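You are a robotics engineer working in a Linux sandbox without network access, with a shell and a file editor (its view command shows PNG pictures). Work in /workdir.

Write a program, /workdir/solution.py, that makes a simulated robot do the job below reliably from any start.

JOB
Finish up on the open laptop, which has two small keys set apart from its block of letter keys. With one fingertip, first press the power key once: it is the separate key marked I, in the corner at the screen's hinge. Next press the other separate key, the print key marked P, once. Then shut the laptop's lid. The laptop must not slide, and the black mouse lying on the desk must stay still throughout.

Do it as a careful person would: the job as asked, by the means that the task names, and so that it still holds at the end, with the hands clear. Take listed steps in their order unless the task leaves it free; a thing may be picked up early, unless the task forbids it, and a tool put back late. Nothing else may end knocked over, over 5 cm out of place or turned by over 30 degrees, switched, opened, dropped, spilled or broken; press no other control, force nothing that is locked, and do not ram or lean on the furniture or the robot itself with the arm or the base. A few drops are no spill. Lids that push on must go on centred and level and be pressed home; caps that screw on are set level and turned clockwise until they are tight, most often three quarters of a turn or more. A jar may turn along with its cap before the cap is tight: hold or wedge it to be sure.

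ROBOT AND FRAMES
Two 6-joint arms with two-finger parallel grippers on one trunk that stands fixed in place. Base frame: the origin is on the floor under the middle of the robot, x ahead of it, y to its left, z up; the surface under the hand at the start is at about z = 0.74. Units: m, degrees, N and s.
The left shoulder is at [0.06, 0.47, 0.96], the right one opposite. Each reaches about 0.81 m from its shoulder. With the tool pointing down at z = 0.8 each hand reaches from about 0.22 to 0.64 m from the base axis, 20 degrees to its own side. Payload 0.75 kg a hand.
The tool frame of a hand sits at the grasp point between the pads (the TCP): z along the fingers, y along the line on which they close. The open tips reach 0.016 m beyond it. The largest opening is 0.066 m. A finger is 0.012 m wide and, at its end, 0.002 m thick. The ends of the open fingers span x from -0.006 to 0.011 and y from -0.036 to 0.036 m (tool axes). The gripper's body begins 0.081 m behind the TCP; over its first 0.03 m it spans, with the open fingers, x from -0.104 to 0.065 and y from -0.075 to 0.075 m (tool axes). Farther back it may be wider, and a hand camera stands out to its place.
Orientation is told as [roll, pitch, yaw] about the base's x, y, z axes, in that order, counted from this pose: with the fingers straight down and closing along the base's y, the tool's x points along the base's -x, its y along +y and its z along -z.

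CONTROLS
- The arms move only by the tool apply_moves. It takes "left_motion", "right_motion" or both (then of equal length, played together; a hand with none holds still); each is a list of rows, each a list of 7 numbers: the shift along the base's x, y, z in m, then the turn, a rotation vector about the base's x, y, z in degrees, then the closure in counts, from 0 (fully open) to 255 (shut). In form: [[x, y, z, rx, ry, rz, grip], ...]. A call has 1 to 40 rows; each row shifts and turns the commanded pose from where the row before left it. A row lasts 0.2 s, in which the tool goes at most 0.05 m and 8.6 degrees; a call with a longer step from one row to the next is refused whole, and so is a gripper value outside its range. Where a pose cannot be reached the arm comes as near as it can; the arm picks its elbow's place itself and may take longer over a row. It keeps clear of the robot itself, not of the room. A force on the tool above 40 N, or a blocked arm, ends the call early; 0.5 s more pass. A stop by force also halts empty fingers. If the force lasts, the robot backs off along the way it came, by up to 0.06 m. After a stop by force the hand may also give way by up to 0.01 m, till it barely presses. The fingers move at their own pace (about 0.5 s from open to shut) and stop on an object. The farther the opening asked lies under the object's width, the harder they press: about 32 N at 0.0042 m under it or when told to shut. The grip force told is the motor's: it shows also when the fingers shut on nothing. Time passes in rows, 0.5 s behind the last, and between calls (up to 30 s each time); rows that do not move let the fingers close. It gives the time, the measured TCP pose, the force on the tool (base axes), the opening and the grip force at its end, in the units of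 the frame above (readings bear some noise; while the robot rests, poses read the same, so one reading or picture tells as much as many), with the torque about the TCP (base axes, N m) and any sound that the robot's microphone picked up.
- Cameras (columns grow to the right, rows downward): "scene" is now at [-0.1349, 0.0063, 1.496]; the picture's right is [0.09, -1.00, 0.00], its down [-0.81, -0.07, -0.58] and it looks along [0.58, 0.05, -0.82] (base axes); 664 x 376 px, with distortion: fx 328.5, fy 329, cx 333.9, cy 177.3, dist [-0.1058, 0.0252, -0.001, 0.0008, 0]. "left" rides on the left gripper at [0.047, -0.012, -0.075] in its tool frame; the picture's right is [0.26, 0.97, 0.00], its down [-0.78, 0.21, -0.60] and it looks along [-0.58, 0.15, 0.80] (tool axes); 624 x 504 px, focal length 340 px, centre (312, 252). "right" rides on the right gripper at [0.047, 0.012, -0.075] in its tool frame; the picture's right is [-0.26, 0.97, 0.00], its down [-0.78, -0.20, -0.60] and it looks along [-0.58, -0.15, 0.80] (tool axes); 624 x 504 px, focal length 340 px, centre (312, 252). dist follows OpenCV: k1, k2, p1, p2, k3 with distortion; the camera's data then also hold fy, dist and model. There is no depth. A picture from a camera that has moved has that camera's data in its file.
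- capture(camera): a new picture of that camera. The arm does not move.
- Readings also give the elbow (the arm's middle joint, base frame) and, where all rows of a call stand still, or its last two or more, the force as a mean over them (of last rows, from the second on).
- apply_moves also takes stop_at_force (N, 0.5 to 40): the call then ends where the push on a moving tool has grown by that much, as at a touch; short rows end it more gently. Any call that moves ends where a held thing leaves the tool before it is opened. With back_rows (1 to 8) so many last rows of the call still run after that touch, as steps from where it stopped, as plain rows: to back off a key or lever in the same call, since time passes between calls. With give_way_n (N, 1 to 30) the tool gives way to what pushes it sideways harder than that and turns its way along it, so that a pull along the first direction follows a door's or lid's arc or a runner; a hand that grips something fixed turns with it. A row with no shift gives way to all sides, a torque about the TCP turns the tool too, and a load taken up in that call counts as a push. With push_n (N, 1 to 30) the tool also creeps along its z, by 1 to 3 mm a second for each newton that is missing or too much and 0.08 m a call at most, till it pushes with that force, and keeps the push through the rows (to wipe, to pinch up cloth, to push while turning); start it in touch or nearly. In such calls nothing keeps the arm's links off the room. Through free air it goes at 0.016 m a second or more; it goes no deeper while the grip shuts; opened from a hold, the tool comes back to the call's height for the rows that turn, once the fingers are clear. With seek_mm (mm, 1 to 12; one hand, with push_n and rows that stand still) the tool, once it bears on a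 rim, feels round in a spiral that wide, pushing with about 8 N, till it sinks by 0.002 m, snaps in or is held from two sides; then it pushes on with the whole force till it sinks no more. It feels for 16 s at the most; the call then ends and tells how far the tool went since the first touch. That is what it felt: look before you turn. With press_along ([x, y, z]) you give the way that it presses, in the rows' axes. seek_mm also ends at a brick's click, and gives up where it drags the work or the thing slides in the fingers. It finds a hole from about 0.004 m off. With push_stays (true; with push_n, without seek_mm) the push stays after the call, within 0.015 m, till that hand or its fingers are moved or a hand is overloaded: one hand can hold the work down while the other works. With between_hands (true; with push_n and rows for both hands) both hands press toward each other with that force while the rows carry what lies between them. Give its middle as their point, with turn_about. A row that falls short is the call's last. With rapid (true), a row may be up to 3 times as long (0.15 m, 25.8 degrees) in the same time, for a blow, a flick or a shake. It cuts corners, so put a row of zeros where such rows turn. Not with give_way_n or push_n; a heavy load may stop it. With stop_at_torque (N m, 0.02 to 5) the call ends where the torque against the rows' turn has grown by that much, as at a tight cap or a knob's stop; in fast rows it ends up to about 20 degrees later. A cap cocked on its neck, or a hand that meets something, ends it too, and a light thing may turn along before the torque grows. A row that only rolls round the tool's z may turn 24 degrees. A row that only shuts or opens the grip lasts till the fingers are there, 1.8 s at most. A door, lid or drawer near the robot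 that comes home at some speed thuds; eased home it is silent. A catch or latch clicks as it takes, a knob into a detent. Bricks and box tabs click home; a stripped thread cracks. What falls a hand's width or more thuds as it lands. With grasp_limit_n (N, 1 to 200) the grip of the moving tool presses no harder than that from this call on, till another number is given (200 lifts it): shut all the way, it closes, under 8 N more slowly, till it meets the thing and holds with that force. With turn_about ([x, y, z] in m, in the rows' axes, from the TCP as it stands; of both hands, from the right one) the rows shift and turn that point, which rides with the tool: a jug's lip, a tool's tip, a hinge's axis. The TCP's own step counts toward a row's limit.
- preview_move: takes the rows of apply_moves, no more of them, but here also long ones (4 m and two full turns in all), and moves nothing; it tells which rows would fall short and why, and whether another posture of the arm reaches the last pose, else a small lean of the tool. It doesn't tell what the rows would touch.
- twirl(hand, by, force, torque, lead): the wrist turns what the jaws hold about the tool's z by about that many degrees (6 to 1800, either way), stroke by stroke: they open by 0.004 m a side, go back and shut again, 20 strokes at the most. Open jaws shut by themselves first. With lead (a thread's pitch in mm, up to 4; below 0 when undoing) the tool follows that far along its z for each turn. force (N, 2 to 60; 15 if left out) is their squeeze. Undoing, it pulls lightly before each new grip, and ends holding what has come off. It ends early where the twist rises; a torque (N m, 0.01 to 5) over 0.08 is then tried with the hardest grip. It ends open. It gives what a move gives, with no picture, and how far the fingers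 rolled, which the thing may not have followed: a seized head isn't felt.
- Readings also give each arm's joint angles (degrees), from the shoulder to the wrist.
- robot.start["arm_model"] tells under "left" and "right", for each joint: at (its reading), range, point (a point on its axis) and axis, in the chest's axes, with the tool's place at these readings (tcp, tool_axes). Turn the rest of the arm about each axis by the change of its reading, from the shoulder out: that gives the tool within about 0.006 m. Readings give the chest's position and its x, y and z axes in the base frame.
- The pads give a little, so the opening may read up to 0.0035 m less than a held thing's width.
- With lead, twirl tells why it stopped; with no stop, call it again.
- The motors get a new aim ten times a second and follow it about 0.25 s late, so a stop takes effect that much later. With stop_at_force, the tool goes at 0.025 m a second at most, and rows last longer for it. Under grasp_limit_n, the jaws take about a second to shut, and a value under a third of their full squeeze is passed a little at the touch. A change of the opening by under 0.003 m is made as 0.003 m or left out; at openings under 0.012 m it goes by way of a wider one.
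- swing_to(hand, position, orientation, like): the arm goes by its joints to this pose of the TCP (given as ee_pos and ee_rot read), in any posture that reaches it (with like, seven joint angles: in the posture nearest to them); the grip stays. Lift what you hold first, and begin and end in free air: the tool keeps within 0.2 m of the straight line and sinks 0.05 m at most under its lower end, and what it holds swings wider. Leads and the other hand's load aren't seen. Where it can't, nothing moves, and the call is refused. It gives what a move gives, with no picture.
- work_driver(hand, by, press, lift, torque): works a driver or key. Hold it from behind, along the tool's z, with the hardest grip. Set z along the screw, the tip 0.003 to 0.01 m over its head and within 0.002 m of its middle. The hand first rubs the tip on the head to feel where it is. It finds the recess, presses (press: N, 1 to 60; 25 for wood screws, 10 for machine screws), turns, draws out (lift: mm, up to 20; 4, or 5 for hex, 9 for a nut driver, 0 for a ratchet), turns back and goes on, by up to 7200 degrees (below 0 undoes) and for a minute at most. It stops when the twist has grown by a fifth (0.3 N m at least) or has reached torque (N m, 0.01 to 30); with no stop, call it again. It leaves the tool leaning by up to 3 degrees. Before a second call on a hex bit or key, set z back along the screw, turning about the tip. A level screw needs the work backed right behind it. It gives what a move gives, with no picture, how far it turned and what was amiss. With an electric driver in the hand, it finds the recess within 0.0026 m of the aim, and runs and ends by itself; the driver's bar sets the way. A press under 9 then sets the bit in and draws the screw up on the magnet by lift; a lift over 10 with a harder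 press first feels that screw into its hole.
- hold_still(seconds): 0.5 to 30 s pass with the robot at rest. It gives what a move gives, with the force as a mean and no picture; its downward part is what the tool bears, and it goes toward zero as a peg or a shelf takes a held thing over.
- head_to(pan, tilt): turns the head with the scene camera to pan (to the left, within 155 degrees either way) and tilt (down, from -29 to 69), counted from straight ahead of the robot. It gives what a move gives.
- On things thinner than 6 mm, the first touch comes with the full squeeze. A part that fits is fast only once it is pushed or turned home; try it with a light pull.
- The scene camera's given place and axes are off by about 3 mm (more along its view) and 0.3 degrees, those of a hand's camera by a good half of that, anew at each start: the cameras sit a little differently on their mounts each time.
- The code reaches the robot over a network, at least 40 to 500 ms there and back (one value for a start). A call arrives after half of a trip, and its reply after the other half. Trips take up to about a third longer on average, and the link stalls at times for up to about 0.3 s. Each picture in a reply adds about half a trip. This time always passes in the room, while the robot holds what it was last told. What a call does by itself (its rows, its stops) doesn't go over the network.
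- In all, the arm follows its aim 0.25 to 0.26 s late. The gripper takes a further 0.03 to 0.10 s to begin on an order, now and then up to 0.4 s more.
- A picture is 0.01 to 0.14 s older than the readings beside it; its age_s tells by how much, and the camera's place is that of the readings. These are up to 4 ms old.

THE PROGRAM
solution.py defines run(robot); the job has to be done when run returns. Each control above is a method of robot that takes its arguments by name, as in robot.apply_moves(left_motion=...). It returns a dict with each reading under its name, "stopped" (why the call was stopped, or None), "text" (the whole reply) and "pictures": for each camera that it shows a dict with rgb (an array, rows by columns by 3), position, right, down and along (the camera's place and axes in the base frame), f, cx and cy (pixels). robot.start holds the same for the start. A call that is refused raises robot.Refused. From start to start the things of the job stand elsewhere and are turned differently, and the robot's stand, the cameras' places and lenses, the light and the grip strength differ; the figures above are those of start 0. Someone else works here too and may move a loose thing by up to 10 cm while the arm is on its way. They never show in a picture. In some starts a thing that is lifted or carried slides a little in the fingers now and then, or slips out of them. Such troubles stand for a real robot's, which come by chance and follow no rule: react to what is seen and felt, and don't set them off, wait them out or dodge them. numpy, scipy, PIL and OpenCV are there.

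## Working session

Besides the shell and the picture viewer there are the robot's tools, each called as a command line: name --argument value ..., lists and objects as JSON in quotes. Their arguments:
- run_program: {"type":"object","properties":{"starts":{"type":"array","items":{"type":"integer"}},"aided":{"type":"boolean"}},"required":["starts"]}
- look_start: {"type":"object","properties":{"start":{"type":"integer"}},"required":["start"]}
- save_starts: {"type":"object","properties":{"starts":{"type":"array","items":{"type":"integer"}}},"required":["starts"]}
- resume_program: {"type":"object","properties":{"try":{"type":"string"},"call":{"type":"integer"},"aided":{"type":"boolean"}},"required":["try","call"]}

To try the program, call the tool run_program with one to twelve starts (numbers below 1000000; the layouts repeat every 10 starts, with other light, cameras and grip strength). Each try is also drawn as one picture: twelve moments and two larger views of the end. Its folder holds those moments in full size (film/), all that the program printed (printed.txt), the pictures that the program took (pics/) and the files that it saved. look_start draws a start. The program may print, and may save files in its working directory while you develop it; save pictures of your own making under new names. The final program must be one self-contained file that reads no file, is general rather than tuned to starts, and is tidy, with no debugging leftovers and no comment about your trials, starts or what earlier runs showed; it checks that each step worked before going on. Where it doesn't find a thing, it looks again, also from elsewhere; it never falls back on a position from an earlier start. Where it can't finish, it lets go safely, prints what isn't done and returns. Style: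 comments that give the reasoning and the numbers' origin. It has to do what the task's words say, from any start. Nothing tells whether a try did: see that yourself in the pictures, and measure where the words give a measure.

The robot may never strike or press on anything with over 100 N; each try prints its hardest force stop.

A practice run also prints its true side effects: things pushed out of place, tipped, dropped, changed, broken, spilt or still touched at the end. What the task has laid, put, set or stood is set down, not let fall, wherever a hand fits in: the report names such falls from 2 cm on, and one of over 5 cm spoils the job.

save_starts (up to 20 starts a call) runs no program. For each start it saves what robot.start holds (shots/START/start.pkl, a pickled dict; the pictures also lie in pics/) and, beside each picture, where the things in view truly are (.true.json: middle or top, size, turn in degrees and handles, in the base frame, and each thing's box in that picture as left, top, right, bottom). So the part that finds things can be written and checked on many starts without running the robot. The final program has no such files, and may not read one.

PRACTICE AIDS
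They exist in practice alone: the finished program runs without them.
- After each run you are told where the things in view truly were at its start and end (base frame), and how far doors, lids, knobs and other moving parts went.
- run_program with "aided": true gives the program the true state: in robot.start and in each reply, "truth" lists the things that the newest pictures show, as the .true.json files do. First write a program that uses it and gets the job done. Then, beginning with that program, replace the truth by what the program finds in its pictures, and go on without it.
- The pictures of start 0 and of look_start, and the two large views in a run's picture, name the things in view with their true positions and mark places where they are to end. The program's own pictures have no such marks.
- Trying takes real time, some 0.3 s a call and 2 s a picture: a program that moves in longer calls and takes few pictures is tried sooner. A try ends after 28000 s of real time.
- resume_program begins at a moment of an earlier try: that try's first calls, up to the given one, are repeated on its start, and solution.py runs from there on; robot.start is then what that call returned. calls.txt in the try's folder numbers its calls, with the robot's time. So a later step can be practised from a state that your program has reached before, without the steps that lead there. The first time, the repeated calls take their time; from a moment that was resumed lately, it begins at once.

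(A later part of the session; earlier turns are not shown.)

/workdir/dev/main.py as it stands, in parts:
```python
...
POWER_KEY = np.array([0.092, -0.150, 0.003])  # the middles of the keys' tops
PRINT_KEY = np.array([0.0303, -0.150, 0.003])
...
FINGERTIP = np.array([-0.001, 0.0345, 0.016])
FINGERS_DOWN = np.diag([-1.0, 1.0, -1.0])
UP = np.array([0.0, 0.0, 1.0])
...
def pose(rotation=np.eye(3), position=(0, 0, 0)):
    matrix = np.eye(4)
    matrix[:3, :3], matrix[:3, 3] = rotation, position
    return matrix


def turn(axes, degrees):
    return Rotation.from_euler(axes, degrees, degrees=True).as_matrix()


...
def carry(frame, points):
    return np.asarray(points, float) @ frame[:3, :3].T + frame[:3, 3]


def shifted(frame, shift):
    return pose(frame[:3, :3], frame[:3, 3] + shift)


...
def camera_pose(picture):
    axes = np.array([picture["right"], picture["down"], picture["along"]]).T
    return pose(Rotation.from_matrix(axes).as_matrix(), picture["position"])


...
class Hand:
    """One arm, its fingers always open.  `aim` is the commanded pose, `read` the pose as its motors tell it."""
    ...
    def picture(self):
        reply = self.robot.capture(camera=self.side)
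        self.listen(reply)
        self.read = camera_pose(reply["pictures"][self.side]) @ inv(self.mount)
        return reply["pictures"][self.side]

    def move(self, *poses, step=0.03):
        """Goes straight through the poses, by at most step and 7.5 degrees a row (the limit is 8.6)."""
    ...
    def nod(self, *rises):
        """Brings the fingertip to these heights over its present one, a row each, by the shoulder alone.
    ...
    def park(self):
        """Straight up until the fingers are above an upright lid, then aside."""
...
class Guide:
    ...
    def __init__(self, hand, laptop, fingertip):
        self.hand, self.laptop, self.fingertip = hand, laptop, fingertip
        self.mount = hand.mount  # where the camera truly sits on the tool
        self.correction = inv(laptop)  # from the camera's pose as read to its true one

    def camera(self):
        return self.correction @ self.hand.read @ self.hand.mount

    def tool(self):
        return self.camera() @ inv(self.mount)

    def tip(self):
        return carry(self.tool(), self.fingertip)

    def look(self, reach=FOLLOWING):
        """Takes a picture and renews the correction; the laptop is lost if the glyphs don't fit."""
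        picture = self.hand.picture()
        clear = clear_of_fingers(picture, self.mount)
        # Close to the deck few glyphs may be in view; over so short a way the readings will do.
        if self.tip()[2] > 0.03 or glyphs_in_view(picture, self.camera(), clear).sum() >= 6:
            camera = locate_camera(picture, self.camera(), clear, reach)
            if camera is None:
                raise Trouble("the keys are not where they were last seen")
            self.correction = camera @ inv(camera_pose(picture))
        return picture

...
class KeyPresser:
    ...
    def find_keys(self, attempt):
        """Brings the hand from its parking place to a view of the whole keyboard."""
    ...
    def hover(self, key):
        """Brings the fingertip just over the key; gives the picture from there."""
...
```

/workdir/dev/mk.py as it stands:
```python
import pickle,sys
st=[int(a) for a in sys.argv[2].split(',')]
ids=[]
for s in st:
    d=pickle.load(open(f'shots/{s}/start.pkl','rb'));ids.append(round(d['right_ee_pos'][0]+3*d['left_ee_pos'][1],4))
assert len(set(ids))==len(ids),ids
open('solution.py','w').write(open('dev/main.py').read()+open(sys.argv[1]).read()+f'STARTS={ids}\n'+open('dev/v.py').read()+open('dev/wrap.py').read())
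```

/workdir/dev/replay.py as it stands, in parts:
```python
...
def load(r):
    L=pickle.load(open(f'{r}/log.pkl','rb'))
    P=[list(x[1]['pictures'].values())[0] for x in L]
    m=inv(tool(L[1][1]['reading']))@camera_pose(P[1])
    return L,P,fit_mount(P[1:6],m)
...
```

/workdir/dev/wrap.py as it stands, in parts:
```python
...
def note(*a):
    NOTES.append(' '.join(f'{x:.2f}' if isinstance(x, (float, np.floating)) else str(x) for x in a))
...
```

View /workdir/dev/t.png

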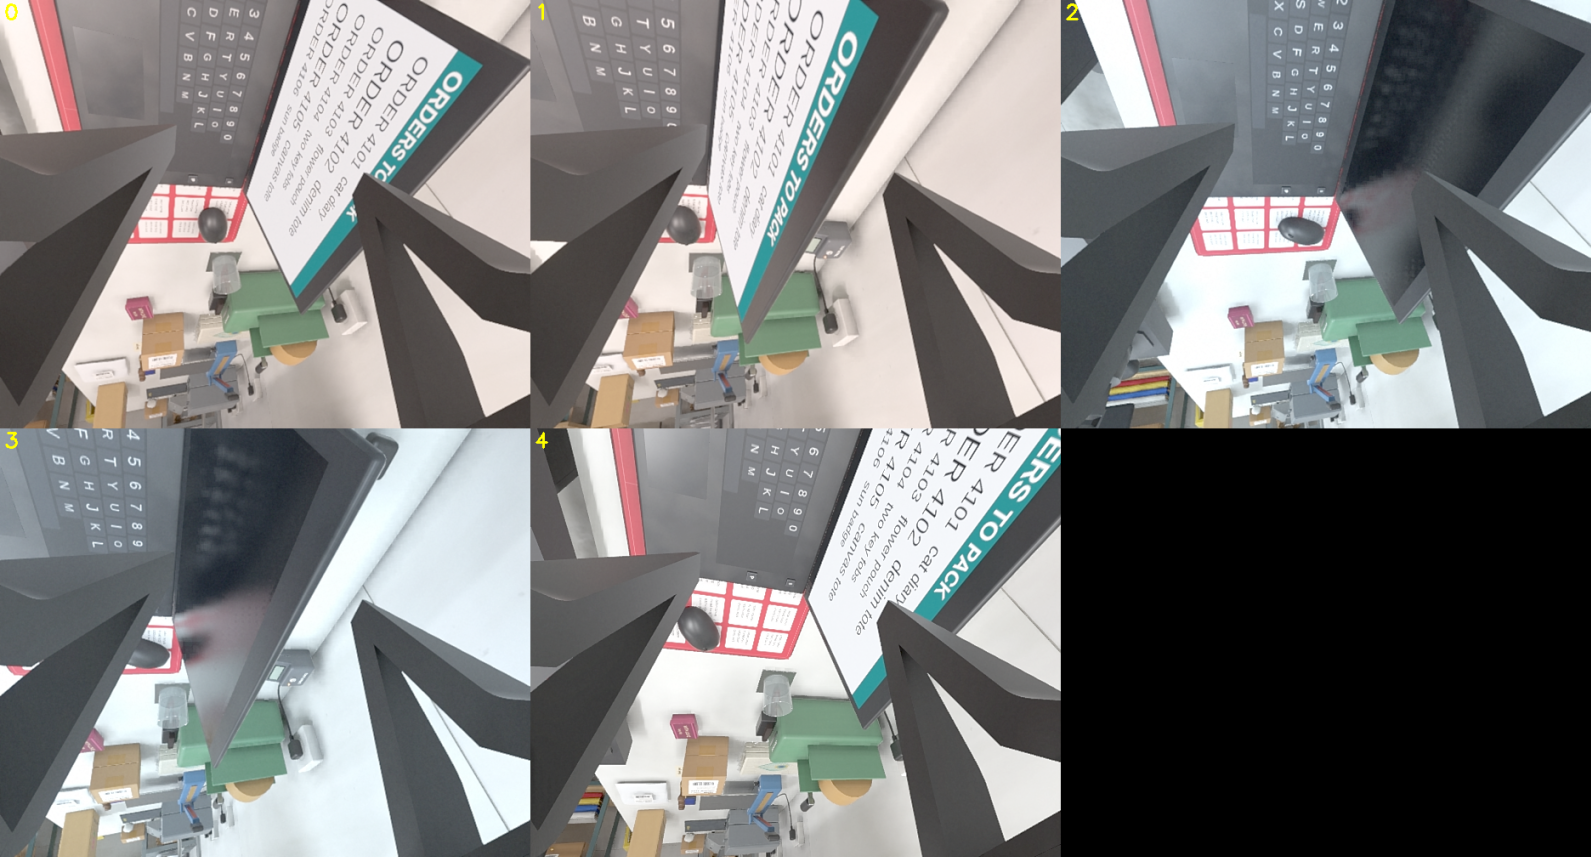

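```bash
cd /workdir && cat > dev/o.py <<'EOF'
import pickle,sys
exec(open('dev/main.py').read())
np.set_printoptions(precision=2,suppress=True,linewidth=170)
for s in (8,2):
    L=pickle.load(open(f'runs/023_start{s}/log.pkl','rb'))
    d=pickle.load(open(f'shots/{s}/start.pkl','rb'))
    def m(r,p):
        T=inv(pose(turn("xyz", r["right_ee_rot"]) @ FINGERS_DOWN, r["right_ee_pos"]))@camera_pose(p)
        return T[:3,3]*1e3, Rotation.from_matrix(T[:3,:3]).as_rotvec(degrees=True)
    print('start',*m(d,d['pictures']['right']))
    for c,r in L:
        if c=='right': print(*m(r['reading'],r['pictures']['right']), r['pictures']['right'].get('age_s'))
EOF
python dev/o.py
```

```text
start [ 46.77  13.42 -76.08] [-25.7  -33.31 100.78]
[ 46.87  13.66 -75.79] [-25.63 -33.33 100.84] 0.114
[ 46.25  12.93 -75.69] [-25.66 -33.31 100.8 ] 0.11
[ 46.6   12.06 -75.72] [-25.74 -33.4  100.71] 0.096
[ 46.51  11.49 -76.13] [-25.66 -33.36 100.72] 0.089
[ 48.44  11.3  -75.07] [-25.54 -33.45 100.66] 0.091
[ 48.48  11.11 -75.02] [-25.51 -33.44 100.63] 0.104
[ 47.63  11.72 -74.98] [-25.62 -33.45 100.82] 0.087
[ 47.85  11.38 -75.3 ] [-25.7  -33.42 100.81] 0.116
[ 48.16  11.53 -75.42] [-25.61 -33.47 100.73] 0.112
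[ 47.57  11.77 -74.54] [-25.62 -33.42 100.81] 0.112
[ 48.01  11.46 -75.16] [-25.71 -33.4  100.75] 0.098
[ 47.44  11.7  -75.12] [-25.74 -33.4  100.83] 0.114
[ 47.44  11.79 -75.27] [-25.66 -33.39 100.77] 0.089
[ 47.82  12.09 -74.71] [-25.63 -33.4  100.83] 0.105
[ 47.59  11.8  -75.23] [-25.59 -33.43 100.77] 0.102
[ 48.09  11.58 -75.15] [-25.66 -33.4  100.77] 0.111
[ 47.92  11.34 -75.4 ] [-25.71 -33.41 100.77] 0.088
[ 47.92  11.72 -75.32] [-25.63 -33.38 100.77] 0.104
start [ 47.15  13.21 -75.47] [-25.63 -33.33 100.76]
[ 47.69  13.01 -75.67] [-25.55 -33.34 100.77] 0.046
[ 47.02  13.33 -75.53] [-25.7  -33.32 100.67] 0.039
[ 46.37  12.72 -75.66] [-25.71 -33.34 100.68] 0.019
[ 46.67  12.11 -75.48] [-25.76 -33.4  100.72] 0.036
[ 47.82  11.12 -74.73] [-25.6  -33.38 100.65] 0.028
[ 47.88  11.01 -74.79] [-25.56 -33.38 100.65] 0.041
[ 47.14  11.6  -75.3 ] [-25.64 -33.43 100.76] 0.037
[ 47.08  11.82 -75.73] [-25.73 -33.45 100.78] 0.031
[ 47.48  12.02 -75.55] [-25.72 -33.45 100.77] 0.048
[ 46.85  11.9  -75.07] [-25.68 -33.4  100.73] 0.044
[ 47.21  11.69 -75.62] [-25.73 -33.42 100.77] 0.04
[ 47.08  11.5  -75.91] [-25.72 -33.45 100.69] 0.048
[ 47.01  11.85 -75.55] [-25.81 -33.48 100.72] 0.026
[ 46.92  12.36 -75.1 ] [-25.74 -33.5  100.74] 0.024
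[ 47.45  11.62 -75.14] [-25.63 -33.44 100.72] 0.028
[ 47.1   11.36 -75.4 ] [-25.73 -33.43 100.7 ] 0.034
[ 47.57  11.85 -75.45] [-25.72 -33.47 100.67] 0.024
[ 47.28  11.85 -75.23] [-25.75 -33.46 100.7 ] 0.022
```

```bash
cd /workdir && grep -H '^RES' runs/0*/notes.txt | sed 's/runs\///; s/\/notes.txt:RES//' | cut -c1-230; nproc; free -g | head -2
```

```text
018_start1 r12 p0 y12       touch -3.7 at [-2.3 -0.2] c1 | key 3.0 clicks 0 dlid 0.2 | key 3.0 clicks 0 dlid 0.1 lid 100.80
018_start1 r35 p-22 y0      touch -5.6 at [-25. -21.] c0 | key -0.0 clicks 0 dlid 0.1 | key -0.0 clicks 0 dlid 0.2 lid 102.10
019_start1 touch 0.0 0.0 0.0 0.0 1.1 0.5 0.2 0.2 0.5 0.5 0.1 0.0 1.6 1.0!! 1.5 0.9 0.5 0.4 0.3 1.5 0.3 0.4 1.3 0.5 0.8 0.2 0.6 0.6 0.7 0.3 1.4 1.1! 0.5 0.8 0.7 0.5 dlid 4.80 [-0.3  3.8 -2.6]
019_start1 bottom 1.8 1.5 1.8 1.9 1.9 1.6 1.8 1.9 1.8 1.4 1.6 1.7 1.6 1.4 1.8 1.5 1.6 1.4 1.8 1.6! 1.9 2.0 2.1! 2.0 2.2 1.9 2.1 2.0 2.1 1.9 2.0 2.3 2.2 2.2! 1.1 1.8 1.9! 1.7 1.9 1.6 1.8 2.2 2.3 1.9 2.1 2.7 2.5 2.0! dlid 0.00 [ 0.2
020_start1 A hover 0.0 0.0 0.0 0.0 0.0 0.0
020_start1 A cycle 0.0 0.0 0.0 0.0 0.0 0.0 0.0 0.0 0.0 0.0 0.0 0.4(+0.2) hold 0.8 1.0 1.3 press 2.7!(+0.1) hold 3.0 3.0 unload 3.0 up 0.0 back 0.0
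020_start1 A cycle 0.0 0.0 0.0 0.0 0.0 0.1 0.4 hold 0.9(+0.1) 1.2 1.4 press 3.0! hold 3.0 3.0 unload 3.0(+0.1) up 0.0 back 0.0
020_start1 A cycle 0.0 0.0 0.0 0.0 0.1 0.4 hold 0.8 1.1 1.3(+0.1) press 3.0! hold 3.0 3.0 unload 3.0(+0.4) up 0.0 back 0.0
020_start1 A cycle 0.0 0.0 0.0 0.0 0.6!(+0.1) hold 1.1 1.2(+0.1) 1.4 press 3.0!(+0.1) hold 3.0 3.0 unload 3.0 up 0.0 back 0.0
020_start1 R hover 0.0 0.0 0.0 0.0 0.0 0.0
020_start1 R cycle 0.0 0.0 0.0 0.0 0.0 0.0 0.0 0.0 0.0 0.0 0.0 0.1 hold 0.5 0.8(+0.1) 1.0 press 2.6!(+0.2) hold 3.0 3.0(+0.1) unload 2.8 up 0.0 back 0.0
020_start1 R cycle 0.0 0.0 0.0 0.0 0.0 0.0 1.0 hold 1.2 1.4 1.6 press 3.0!(+0.1) hold 3.0 3.0 unload 3.0 up 0.0 back 0.0
020_start1 R cycle 0.0 0.0 0.0 0.0 0.0(+0.1) 0.2 0.8 hold 1.3 1.6 1.9! press 3.0 hold 3.0(+0.1) 3.0 unload 3.0 up 0.0(+0.1) back 0.0
020_start1 R cycle 0.0 0.0 0.0 0.0 0.0 0.4 hold 1.0 1.4 1.6 press 3.0!(+0.2) hold 3.0 3.0(+0.1) unload 2.6 up 0.0(+0.1) back 0.0
021_start1 A {'n': 24, 'multi': 0, 'up': 0, 'miss': 0} dlid 0.37 n=12 111111111111111111111111 at [-0.1 -0.2 -5.8] 3.00 mouse [0.464, -0.174, 0.76]
021_start11 shutvert {'n': 24, 'multi': 14, 'up': 0, 'miss': 0} dlid 0.36 n=12 212221212121112112221222 at [-4.3 -1.1 -5.6] 3.00 mouse [0.461, -0.175, 0.76]
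021_start13 shut_left {'n': 24, 'multi': 2, 'up': 0, 'miss': 0} dlid 0.35 n=11 112111111111112111111111 at [-0.8 -4.3 -5.7] 3.00 mouse [0.312, -0.187, 0.76]
021_start21 pitch+15 {'n': 24, 'multi': 2, 'up': 0, 'miss': 0} dlid 0.39 n=11 111111111111111111111221 at [ 0.4 -0.8 -5.1] 3.00 mouse [0.46, -0.177, 0.76]
021_start3 pitch-38 {'n': 24, 'multi': 2, 'up': 0, 'miss': 0} dlid 0.73 n=6 111111111112211111111111 at [ 1.5 -0.2 -5.5] 3.00 mouse [0.315, -0.188, 0.76]
021_start31 roll30 {'n': 23, 'multi': 1, 'up': 0, 'miss': 0} dlid 0.53 n=8 11111111111112111STOP111111 at [ 1.3  0.5 -4.7] 3.00 mouse [0.466, -0.172, 0.76]
2
               total        used        free      shared  buff/cache   available
Mem:               3           0           3           0           0           3
```

```bash
cd /workdir && grep -n "PRESS_TURN =" runs/019_start1/solution.py runs/020_start1/solution.py runs/018_start1/solution.py; awk '/^def run\(robot\):/{n++} n==2' runs/019_start1/solution.py | sed '/development wrapper/,$d'; grep -h RES runs/019_start1/notes.txt | cut -c230-400; ls dev; for r in 014_start1 015_start1 016_start1 017_start1; do grep -v "^  #\|^tip\|^fit\|heard\|^mount\|^scene" runs/$r/notes.txt | cut -c1-200 | head -12; done
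```

```text
runs/019_start1/solution.py:369:PRESS_TURN = turn("xyz", [12, -25, 12]) @ turn("z", 180) @ FINGERS_DOWN
runs/020_start1/solution.py:369:PRESS_TURN = turn("xyz", [12, -25, 12]) @ turn("z", 180) @ FINGERS_DOWN
runs/018_start1/solution.py:369:PRESS_TURN = turn("xyz", [12, -25, 12]) @ turn("z", 180) @ FINGERS_DOWN
def run(robot):
    global FINGERTIP
    hands = left, right = Hand(robot, "left"), Hand(robot, "right")
    for hand in hands:
        hand.park()
    P = KeyPresser(right); hand = right
    P.approach()
    def feel(): P.read_camera = hand.measured() @ hand.mount
    P.feel = feel
    def steer(t, rot=None):
        target = shifted(hand.aim if rot is None else placed(rot, FINGERTIP, carry(hand.aim, FINGERTIP)), P.laptop[:3, :3] @ (t - P.tip()))
        hand.move(target, step=0.015); feel()
    def truth():
        T = {t['name']: t for t in robot.log[-1][1]['truth']}
        return T.get('laptop lid', {}).get('now'), T.get('mouse', {}).get('centre')
    out = []; c00 = 0
    base = hand.aim[:3, :3] @ PRESS_TURN.T
    rng = np.random.default_rng(int(robot.start['right_ee_pos'][0] * 1e4))
    OPEN_TIP = FINGERTIP.copy()
    for rnd in range(ROUNDS):
      for vi in range(len(VARIANTS)):
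        name, stroke, opt = VARIANTS[vi]
        key = POWER_KEY if opt.get('key') == 'I' or (opt.get('key') == 'both' and rnd % 2) else PRINT_KEY
        rot = base @ turn("xyz", opt.get('rot', [12, -25, 12])) @ turn("z", 180) @ FINGERS_DOWN
        grip = opt.get('grip', 0)
        tip = (OPEN_TIP - [0, 0.033 * grip / 255, 0]) * [1, opt.get('finger', 1), 1] + [opt.get('dx', 0), 0, 0]
        FINGERTIP = OPEN_TIP; hand.grip = 0
        steer(key + [0, 0, 0.08], rot)
        FINGERTIP = tip
        steer(key + [0, 0, 0.035])
        try: P.look()
        except LostSight: print('lost', name)
        lid, mouse = truth(); robot.log[:] = robot.log[-1:]
        hand.grip = grip
        steer(key + [0, 0, 0.028])
        slant = P.laptop[:3, :3].T @ hand.nod_direction()
        for h in (0.022, 0.018): steer(key + [0, 0, h] + slant * [1, 1, 0] * 0.021)
        hand.nod(key[2] - 0.001 - P.tip()[2], 0.004); feel()
        nm = 'laptop power key' if key is POWER_KEY else 'laptop print key'
        def T(n=nm, k='now', d=np.nan): return {t['name']: t for t in hand.reading.get('truth', [])}.get(n, {}).get(k, d)
        def swing(heights):
            axis = hand.shoulder_axis(); start = hand.aim
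            per = 1 / np.cross(axis, carry(start, FINGERTIP) - hand.shoulder)[2]
            hand.move(*(placed(spin(axis * per * h), hand.shoulder, hand.shoulder) @ start for h in heights), step=0.0499); feel()
        log = []
        def rec(c0): log.append(f"{abs(T()) * 1e3:.1f}{'!' * (hand.clicks - c0)}")
        l0 = T('laptop lid')
        if name == 'touch':
            for k in range(36):
                c0 = hand.clicks
                d = -0.001 if T() < 0.00005 else 0.6 * (T() - 0.0006)
                swing([0.014, 0.028, 0.018, 0.009, 0.006 + d, 0.003 + d, d]); rec(c0)
        else:
            swing([-0.003, -0.006, -0.009]); up = 0.014
            for k in range(24):
                c0 = hand.clicks; swing([up / 3, up * 2 / 3, up]); rec(c0); d = 0.0015 if T() > 0.0029 else 0.7 * (T() - 0.0023)
                c0 = hand.clicks; swing([-up / 3, -up * 2 / 3, -up]); rec(c0); up += d
        note('RES', name, *log, 'dlid', T('laptop lid') - l0, (P.tip() - key) * 1e3)
        hand.nod(0.06, 0.02); feel()
    hand.move(shifted(hand.aim, UP * 0.1))
ROUNDS = 1
VARIANTS = [('touch', None, {}), ('bottom', None, {})]



-5.4]
avg.py
ba.py
comp.py
comp_006_start0.npy
comp_006_start4.npy
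comp_006_start8.npy
comp_007_start1.npy
comp_007_start2.npy
creep.py
exp11.py
exp14.py
exp17.py
exp18.py
exp19.py
exp20.py
exp21.py
exp22.py
exp3.py
exp5.py
exp6.py
exp7.py
exp9.py
expbase.py
expbase2.py
fing.py
k2.py
kin.py
lib.py
m_left.png
m_right.png
m_scene.png
main.py
main_old.py
mk.py
mont.py
n.sh
o.py
rect.py
replay.py
scenes.pkl
sheet.py
st.py
st2.py
t.png
t1.py
t2.py
t3.py
t4.py
tips.py
tr.py
v.py
vis.py
wrap.py
z.py
I
dn [-0.3 -1.3  1.7] key -0.00 lid 100.20 F [-10.3, -11.3, 4.2] w 65.90 0
dn [-0.4 -1.3  0.5] key -0.00 lid 100.20 F [-10.8, -12.1, 3.9] w 65.90 0
dn [-0.1 -0.9  0.6] key -0.00 lid 100.20 F [-0.1, 0.8, 3.9] w 65.90 0
dn [ 0.1 -0.8  0.6] key -0.00 lid 100.20 F [-3.6, -1.9, 3.9] w 65.90 0
dn [ 0.  -0.9  0.4] key -0.00 lid 100.20 F [-1.8, -1.7, 5.1] w 65.90 0
dn [ 0.6 -0.7  0.6] key -0.00 lid 100.20 F [0.1, 1.8, 4.2] w 65.90 0
dn [ 0.7 -0.4  0.5] key -0.00 lid 100.20 F [1.6, 1.7, 4.7] w 65.90 0
dn [ 0.2 -0.6 -0. ] key -0.00 lid 100.20 F [-5.4, -4.6, 2.9] w 65.90 0
dn [ 0.4 -1.  -0.4] key -0.00 lid 100.20 F [-5.4, -5.8, 4.1] w 65.90 0
dn [-0.  -1.5 -2.1] key -0.00 lid 100.20 F [-4.1, -4.3, 3.9] w 65.90 0
dn [-0.1 -3.5 -2.6] key 0.10 lid 100.30 F [-10.4, -11.9, 4.4] w 65.90 0
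```

```bash
cd /workdir && python - <<'EOF'
s=open('dev/main.py').read()
s=s.replace('''        self.read = camera_pose(reply["pictures"][self.side]) @ inv(self.mount)
''','')
s=s.replace('''        self.correction = inv(laptop)  # from the camera's pose as read to its true one

    def camera(self):
        return self.correction @ self.hand.read @ self.hand.mount

    def tool(self):
        return self.camera() @ inv(self.mount)
''','''        self.correction = inv(laptop)  # from the tool's pose as read to its true one

    def tool(self):
        return self.correction @ self.hand.read

    def camera(self):
        return self.tool() @ self.mount
''')
s=s.replace("self.correction = camera @ inv(camera_pose(picture))","self.correction = camera @ inv(self.hand.read @ self.mount)")
open('dev/main.py','w').write(s)
EOF
cat > dev/exp24.py <<'EOF'

def run(robot):
    global PRESS_TURN
    hands = left, hand = Hand(robot, "left"), Hand(robot, "right")
    for h in hands:
        h.park()
    P = KeyPresser(hand); P.find_keys(0); G = P.guide
    VARIANTS = PLAN[STARTS.index(round(robot.start['right_ee_pos'][0] + 3 * robot.start['left_ee_pos'][1], 4))]
    def T(n, k='now', d=np.nan): return {t['name']: t for t in robot.last.get('truth', [])}.get(n, {}).get(k, d)
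    for name, opt in VARIANTS:
        PRESS_TURN = turn("xyz", opt.get('rot', [12, -25, 12])) @ turn("z", 180) @ FINGERS_DOWN
        nm = 'laptop power key' if opt.get('key') == 'I' else 'laptop print key'
        key = (POWER_KEY if opt.get('key') == 'I' else PRINT_KEY) + np.r_[opt.get('off', [0, 0]), 0] / 1000
        strokes = opt['strokes']; logs = {k: [] for k in strokes}; where = []; dl = []
        names = list(strokes); n = 0
        for block in range(opt.get('blocks', 2)):
            try: P.hover(key)
            except Trouble as e:
                note('RES', name, 'hover failed', e); hand.move(shifted(hand.aim, UP * 0.08)); continue
            robot.log[:] = robot.log[-1:]
            for k in range(opt.get('count', 15)):
                sn = names[n % len(names)]; n += 1
                gap, stroke = strokes[sn]
                try:
                    # return to the start height from above
                    back = key[2] - 0.0028 + gap - G.tip()[2] if k == 0 else sunk + gap - now
                    if k == 0: hand.nod(0.014, 0.028, back + 0.016, back + 0.006, back)
                    c0, l0, a0 = hand.clicks, T('laptop lid'), hand.aim
                    now = (G.tip() - key)[2] + 0.0028
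                    hand.nod(*stroke(now))
                    extra = 0
                    for _ in range(3):
                        if hand.clicks == c0: hand.nod(-0.003); extra += 1
                    c1, deep = hand.clicks, T(nm); where.append((G.tip() - key) * 1e3)
                    sunk = carry(a0, FINGERTIP)[2] - carry(hand.aim, FINGERTIP)[2]
                    back = sunk + strokes[names[n % len(names)]][0] - now
                    hand.nod(0.035, 0.055, back + 0.016, back + 0.006, back)
                except Trouble:
                    logs[sn].append('S'); hand.nod(0.03, 0.05); break
                logs[sn].append(f"{c1 - c0}{'e' * extra}{'u' * (hand.clicks - c1)}")
                if T('laptop lid') < 104.85: dl.append(T('laptop lid') - l0)
            hand.nod(0.03, 0.06)
        for sn, log in logs.items():
            note('RES', name, sn, 'n', len(log), 'down', sum(l[0] not in '01S' for l in log), 'up', sum('u' in l for l in log), 'stop', log.count('S'),
                 'extra', sum('e' in l for l in log), ''.join(log))
        note('RES   ', name, 'at', np.mean(where, 0), 'sd', np.std(where, 0), 'dlid %.2f' % (np.mean(dl) if dl else -1))
    hand.move(shifted(hand.aim, UP * 0.1))
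def slow(over, step=0.001): return lambda now: np.linspace(0, -now - over, int(round((now + over) / step)) + 1)[1:]
def fast(over): return lambda now: [-now - over]
EOF
cat > dev/v.py <<'EOF'
S = dict(slow=(0.003, slow(0.007)))
PLAN = [[(str(o), dict(strokes=S, blocks=2, count=15, **o))] for o in (
  {}, dict(rot=[25,-25,12]), dict(rot=[25,-8,5]), dict(rot=[35,-25,0]), dict(rot=[12,-12,12]), dict(rot=[12,-25,30]),
  dict(rot=[12,-25,-20]), dict(rot=[20,-35,12]), dict(off=[3,0]), dict(off=[-3,0]), dict(off=[0,3]), dict(off=[0,-3]))]
EOF
python dev/mk.py dev/exp24.py 1,11,21,31,3,13,23,33,5,15,25,35
```

```text
(no output)
```

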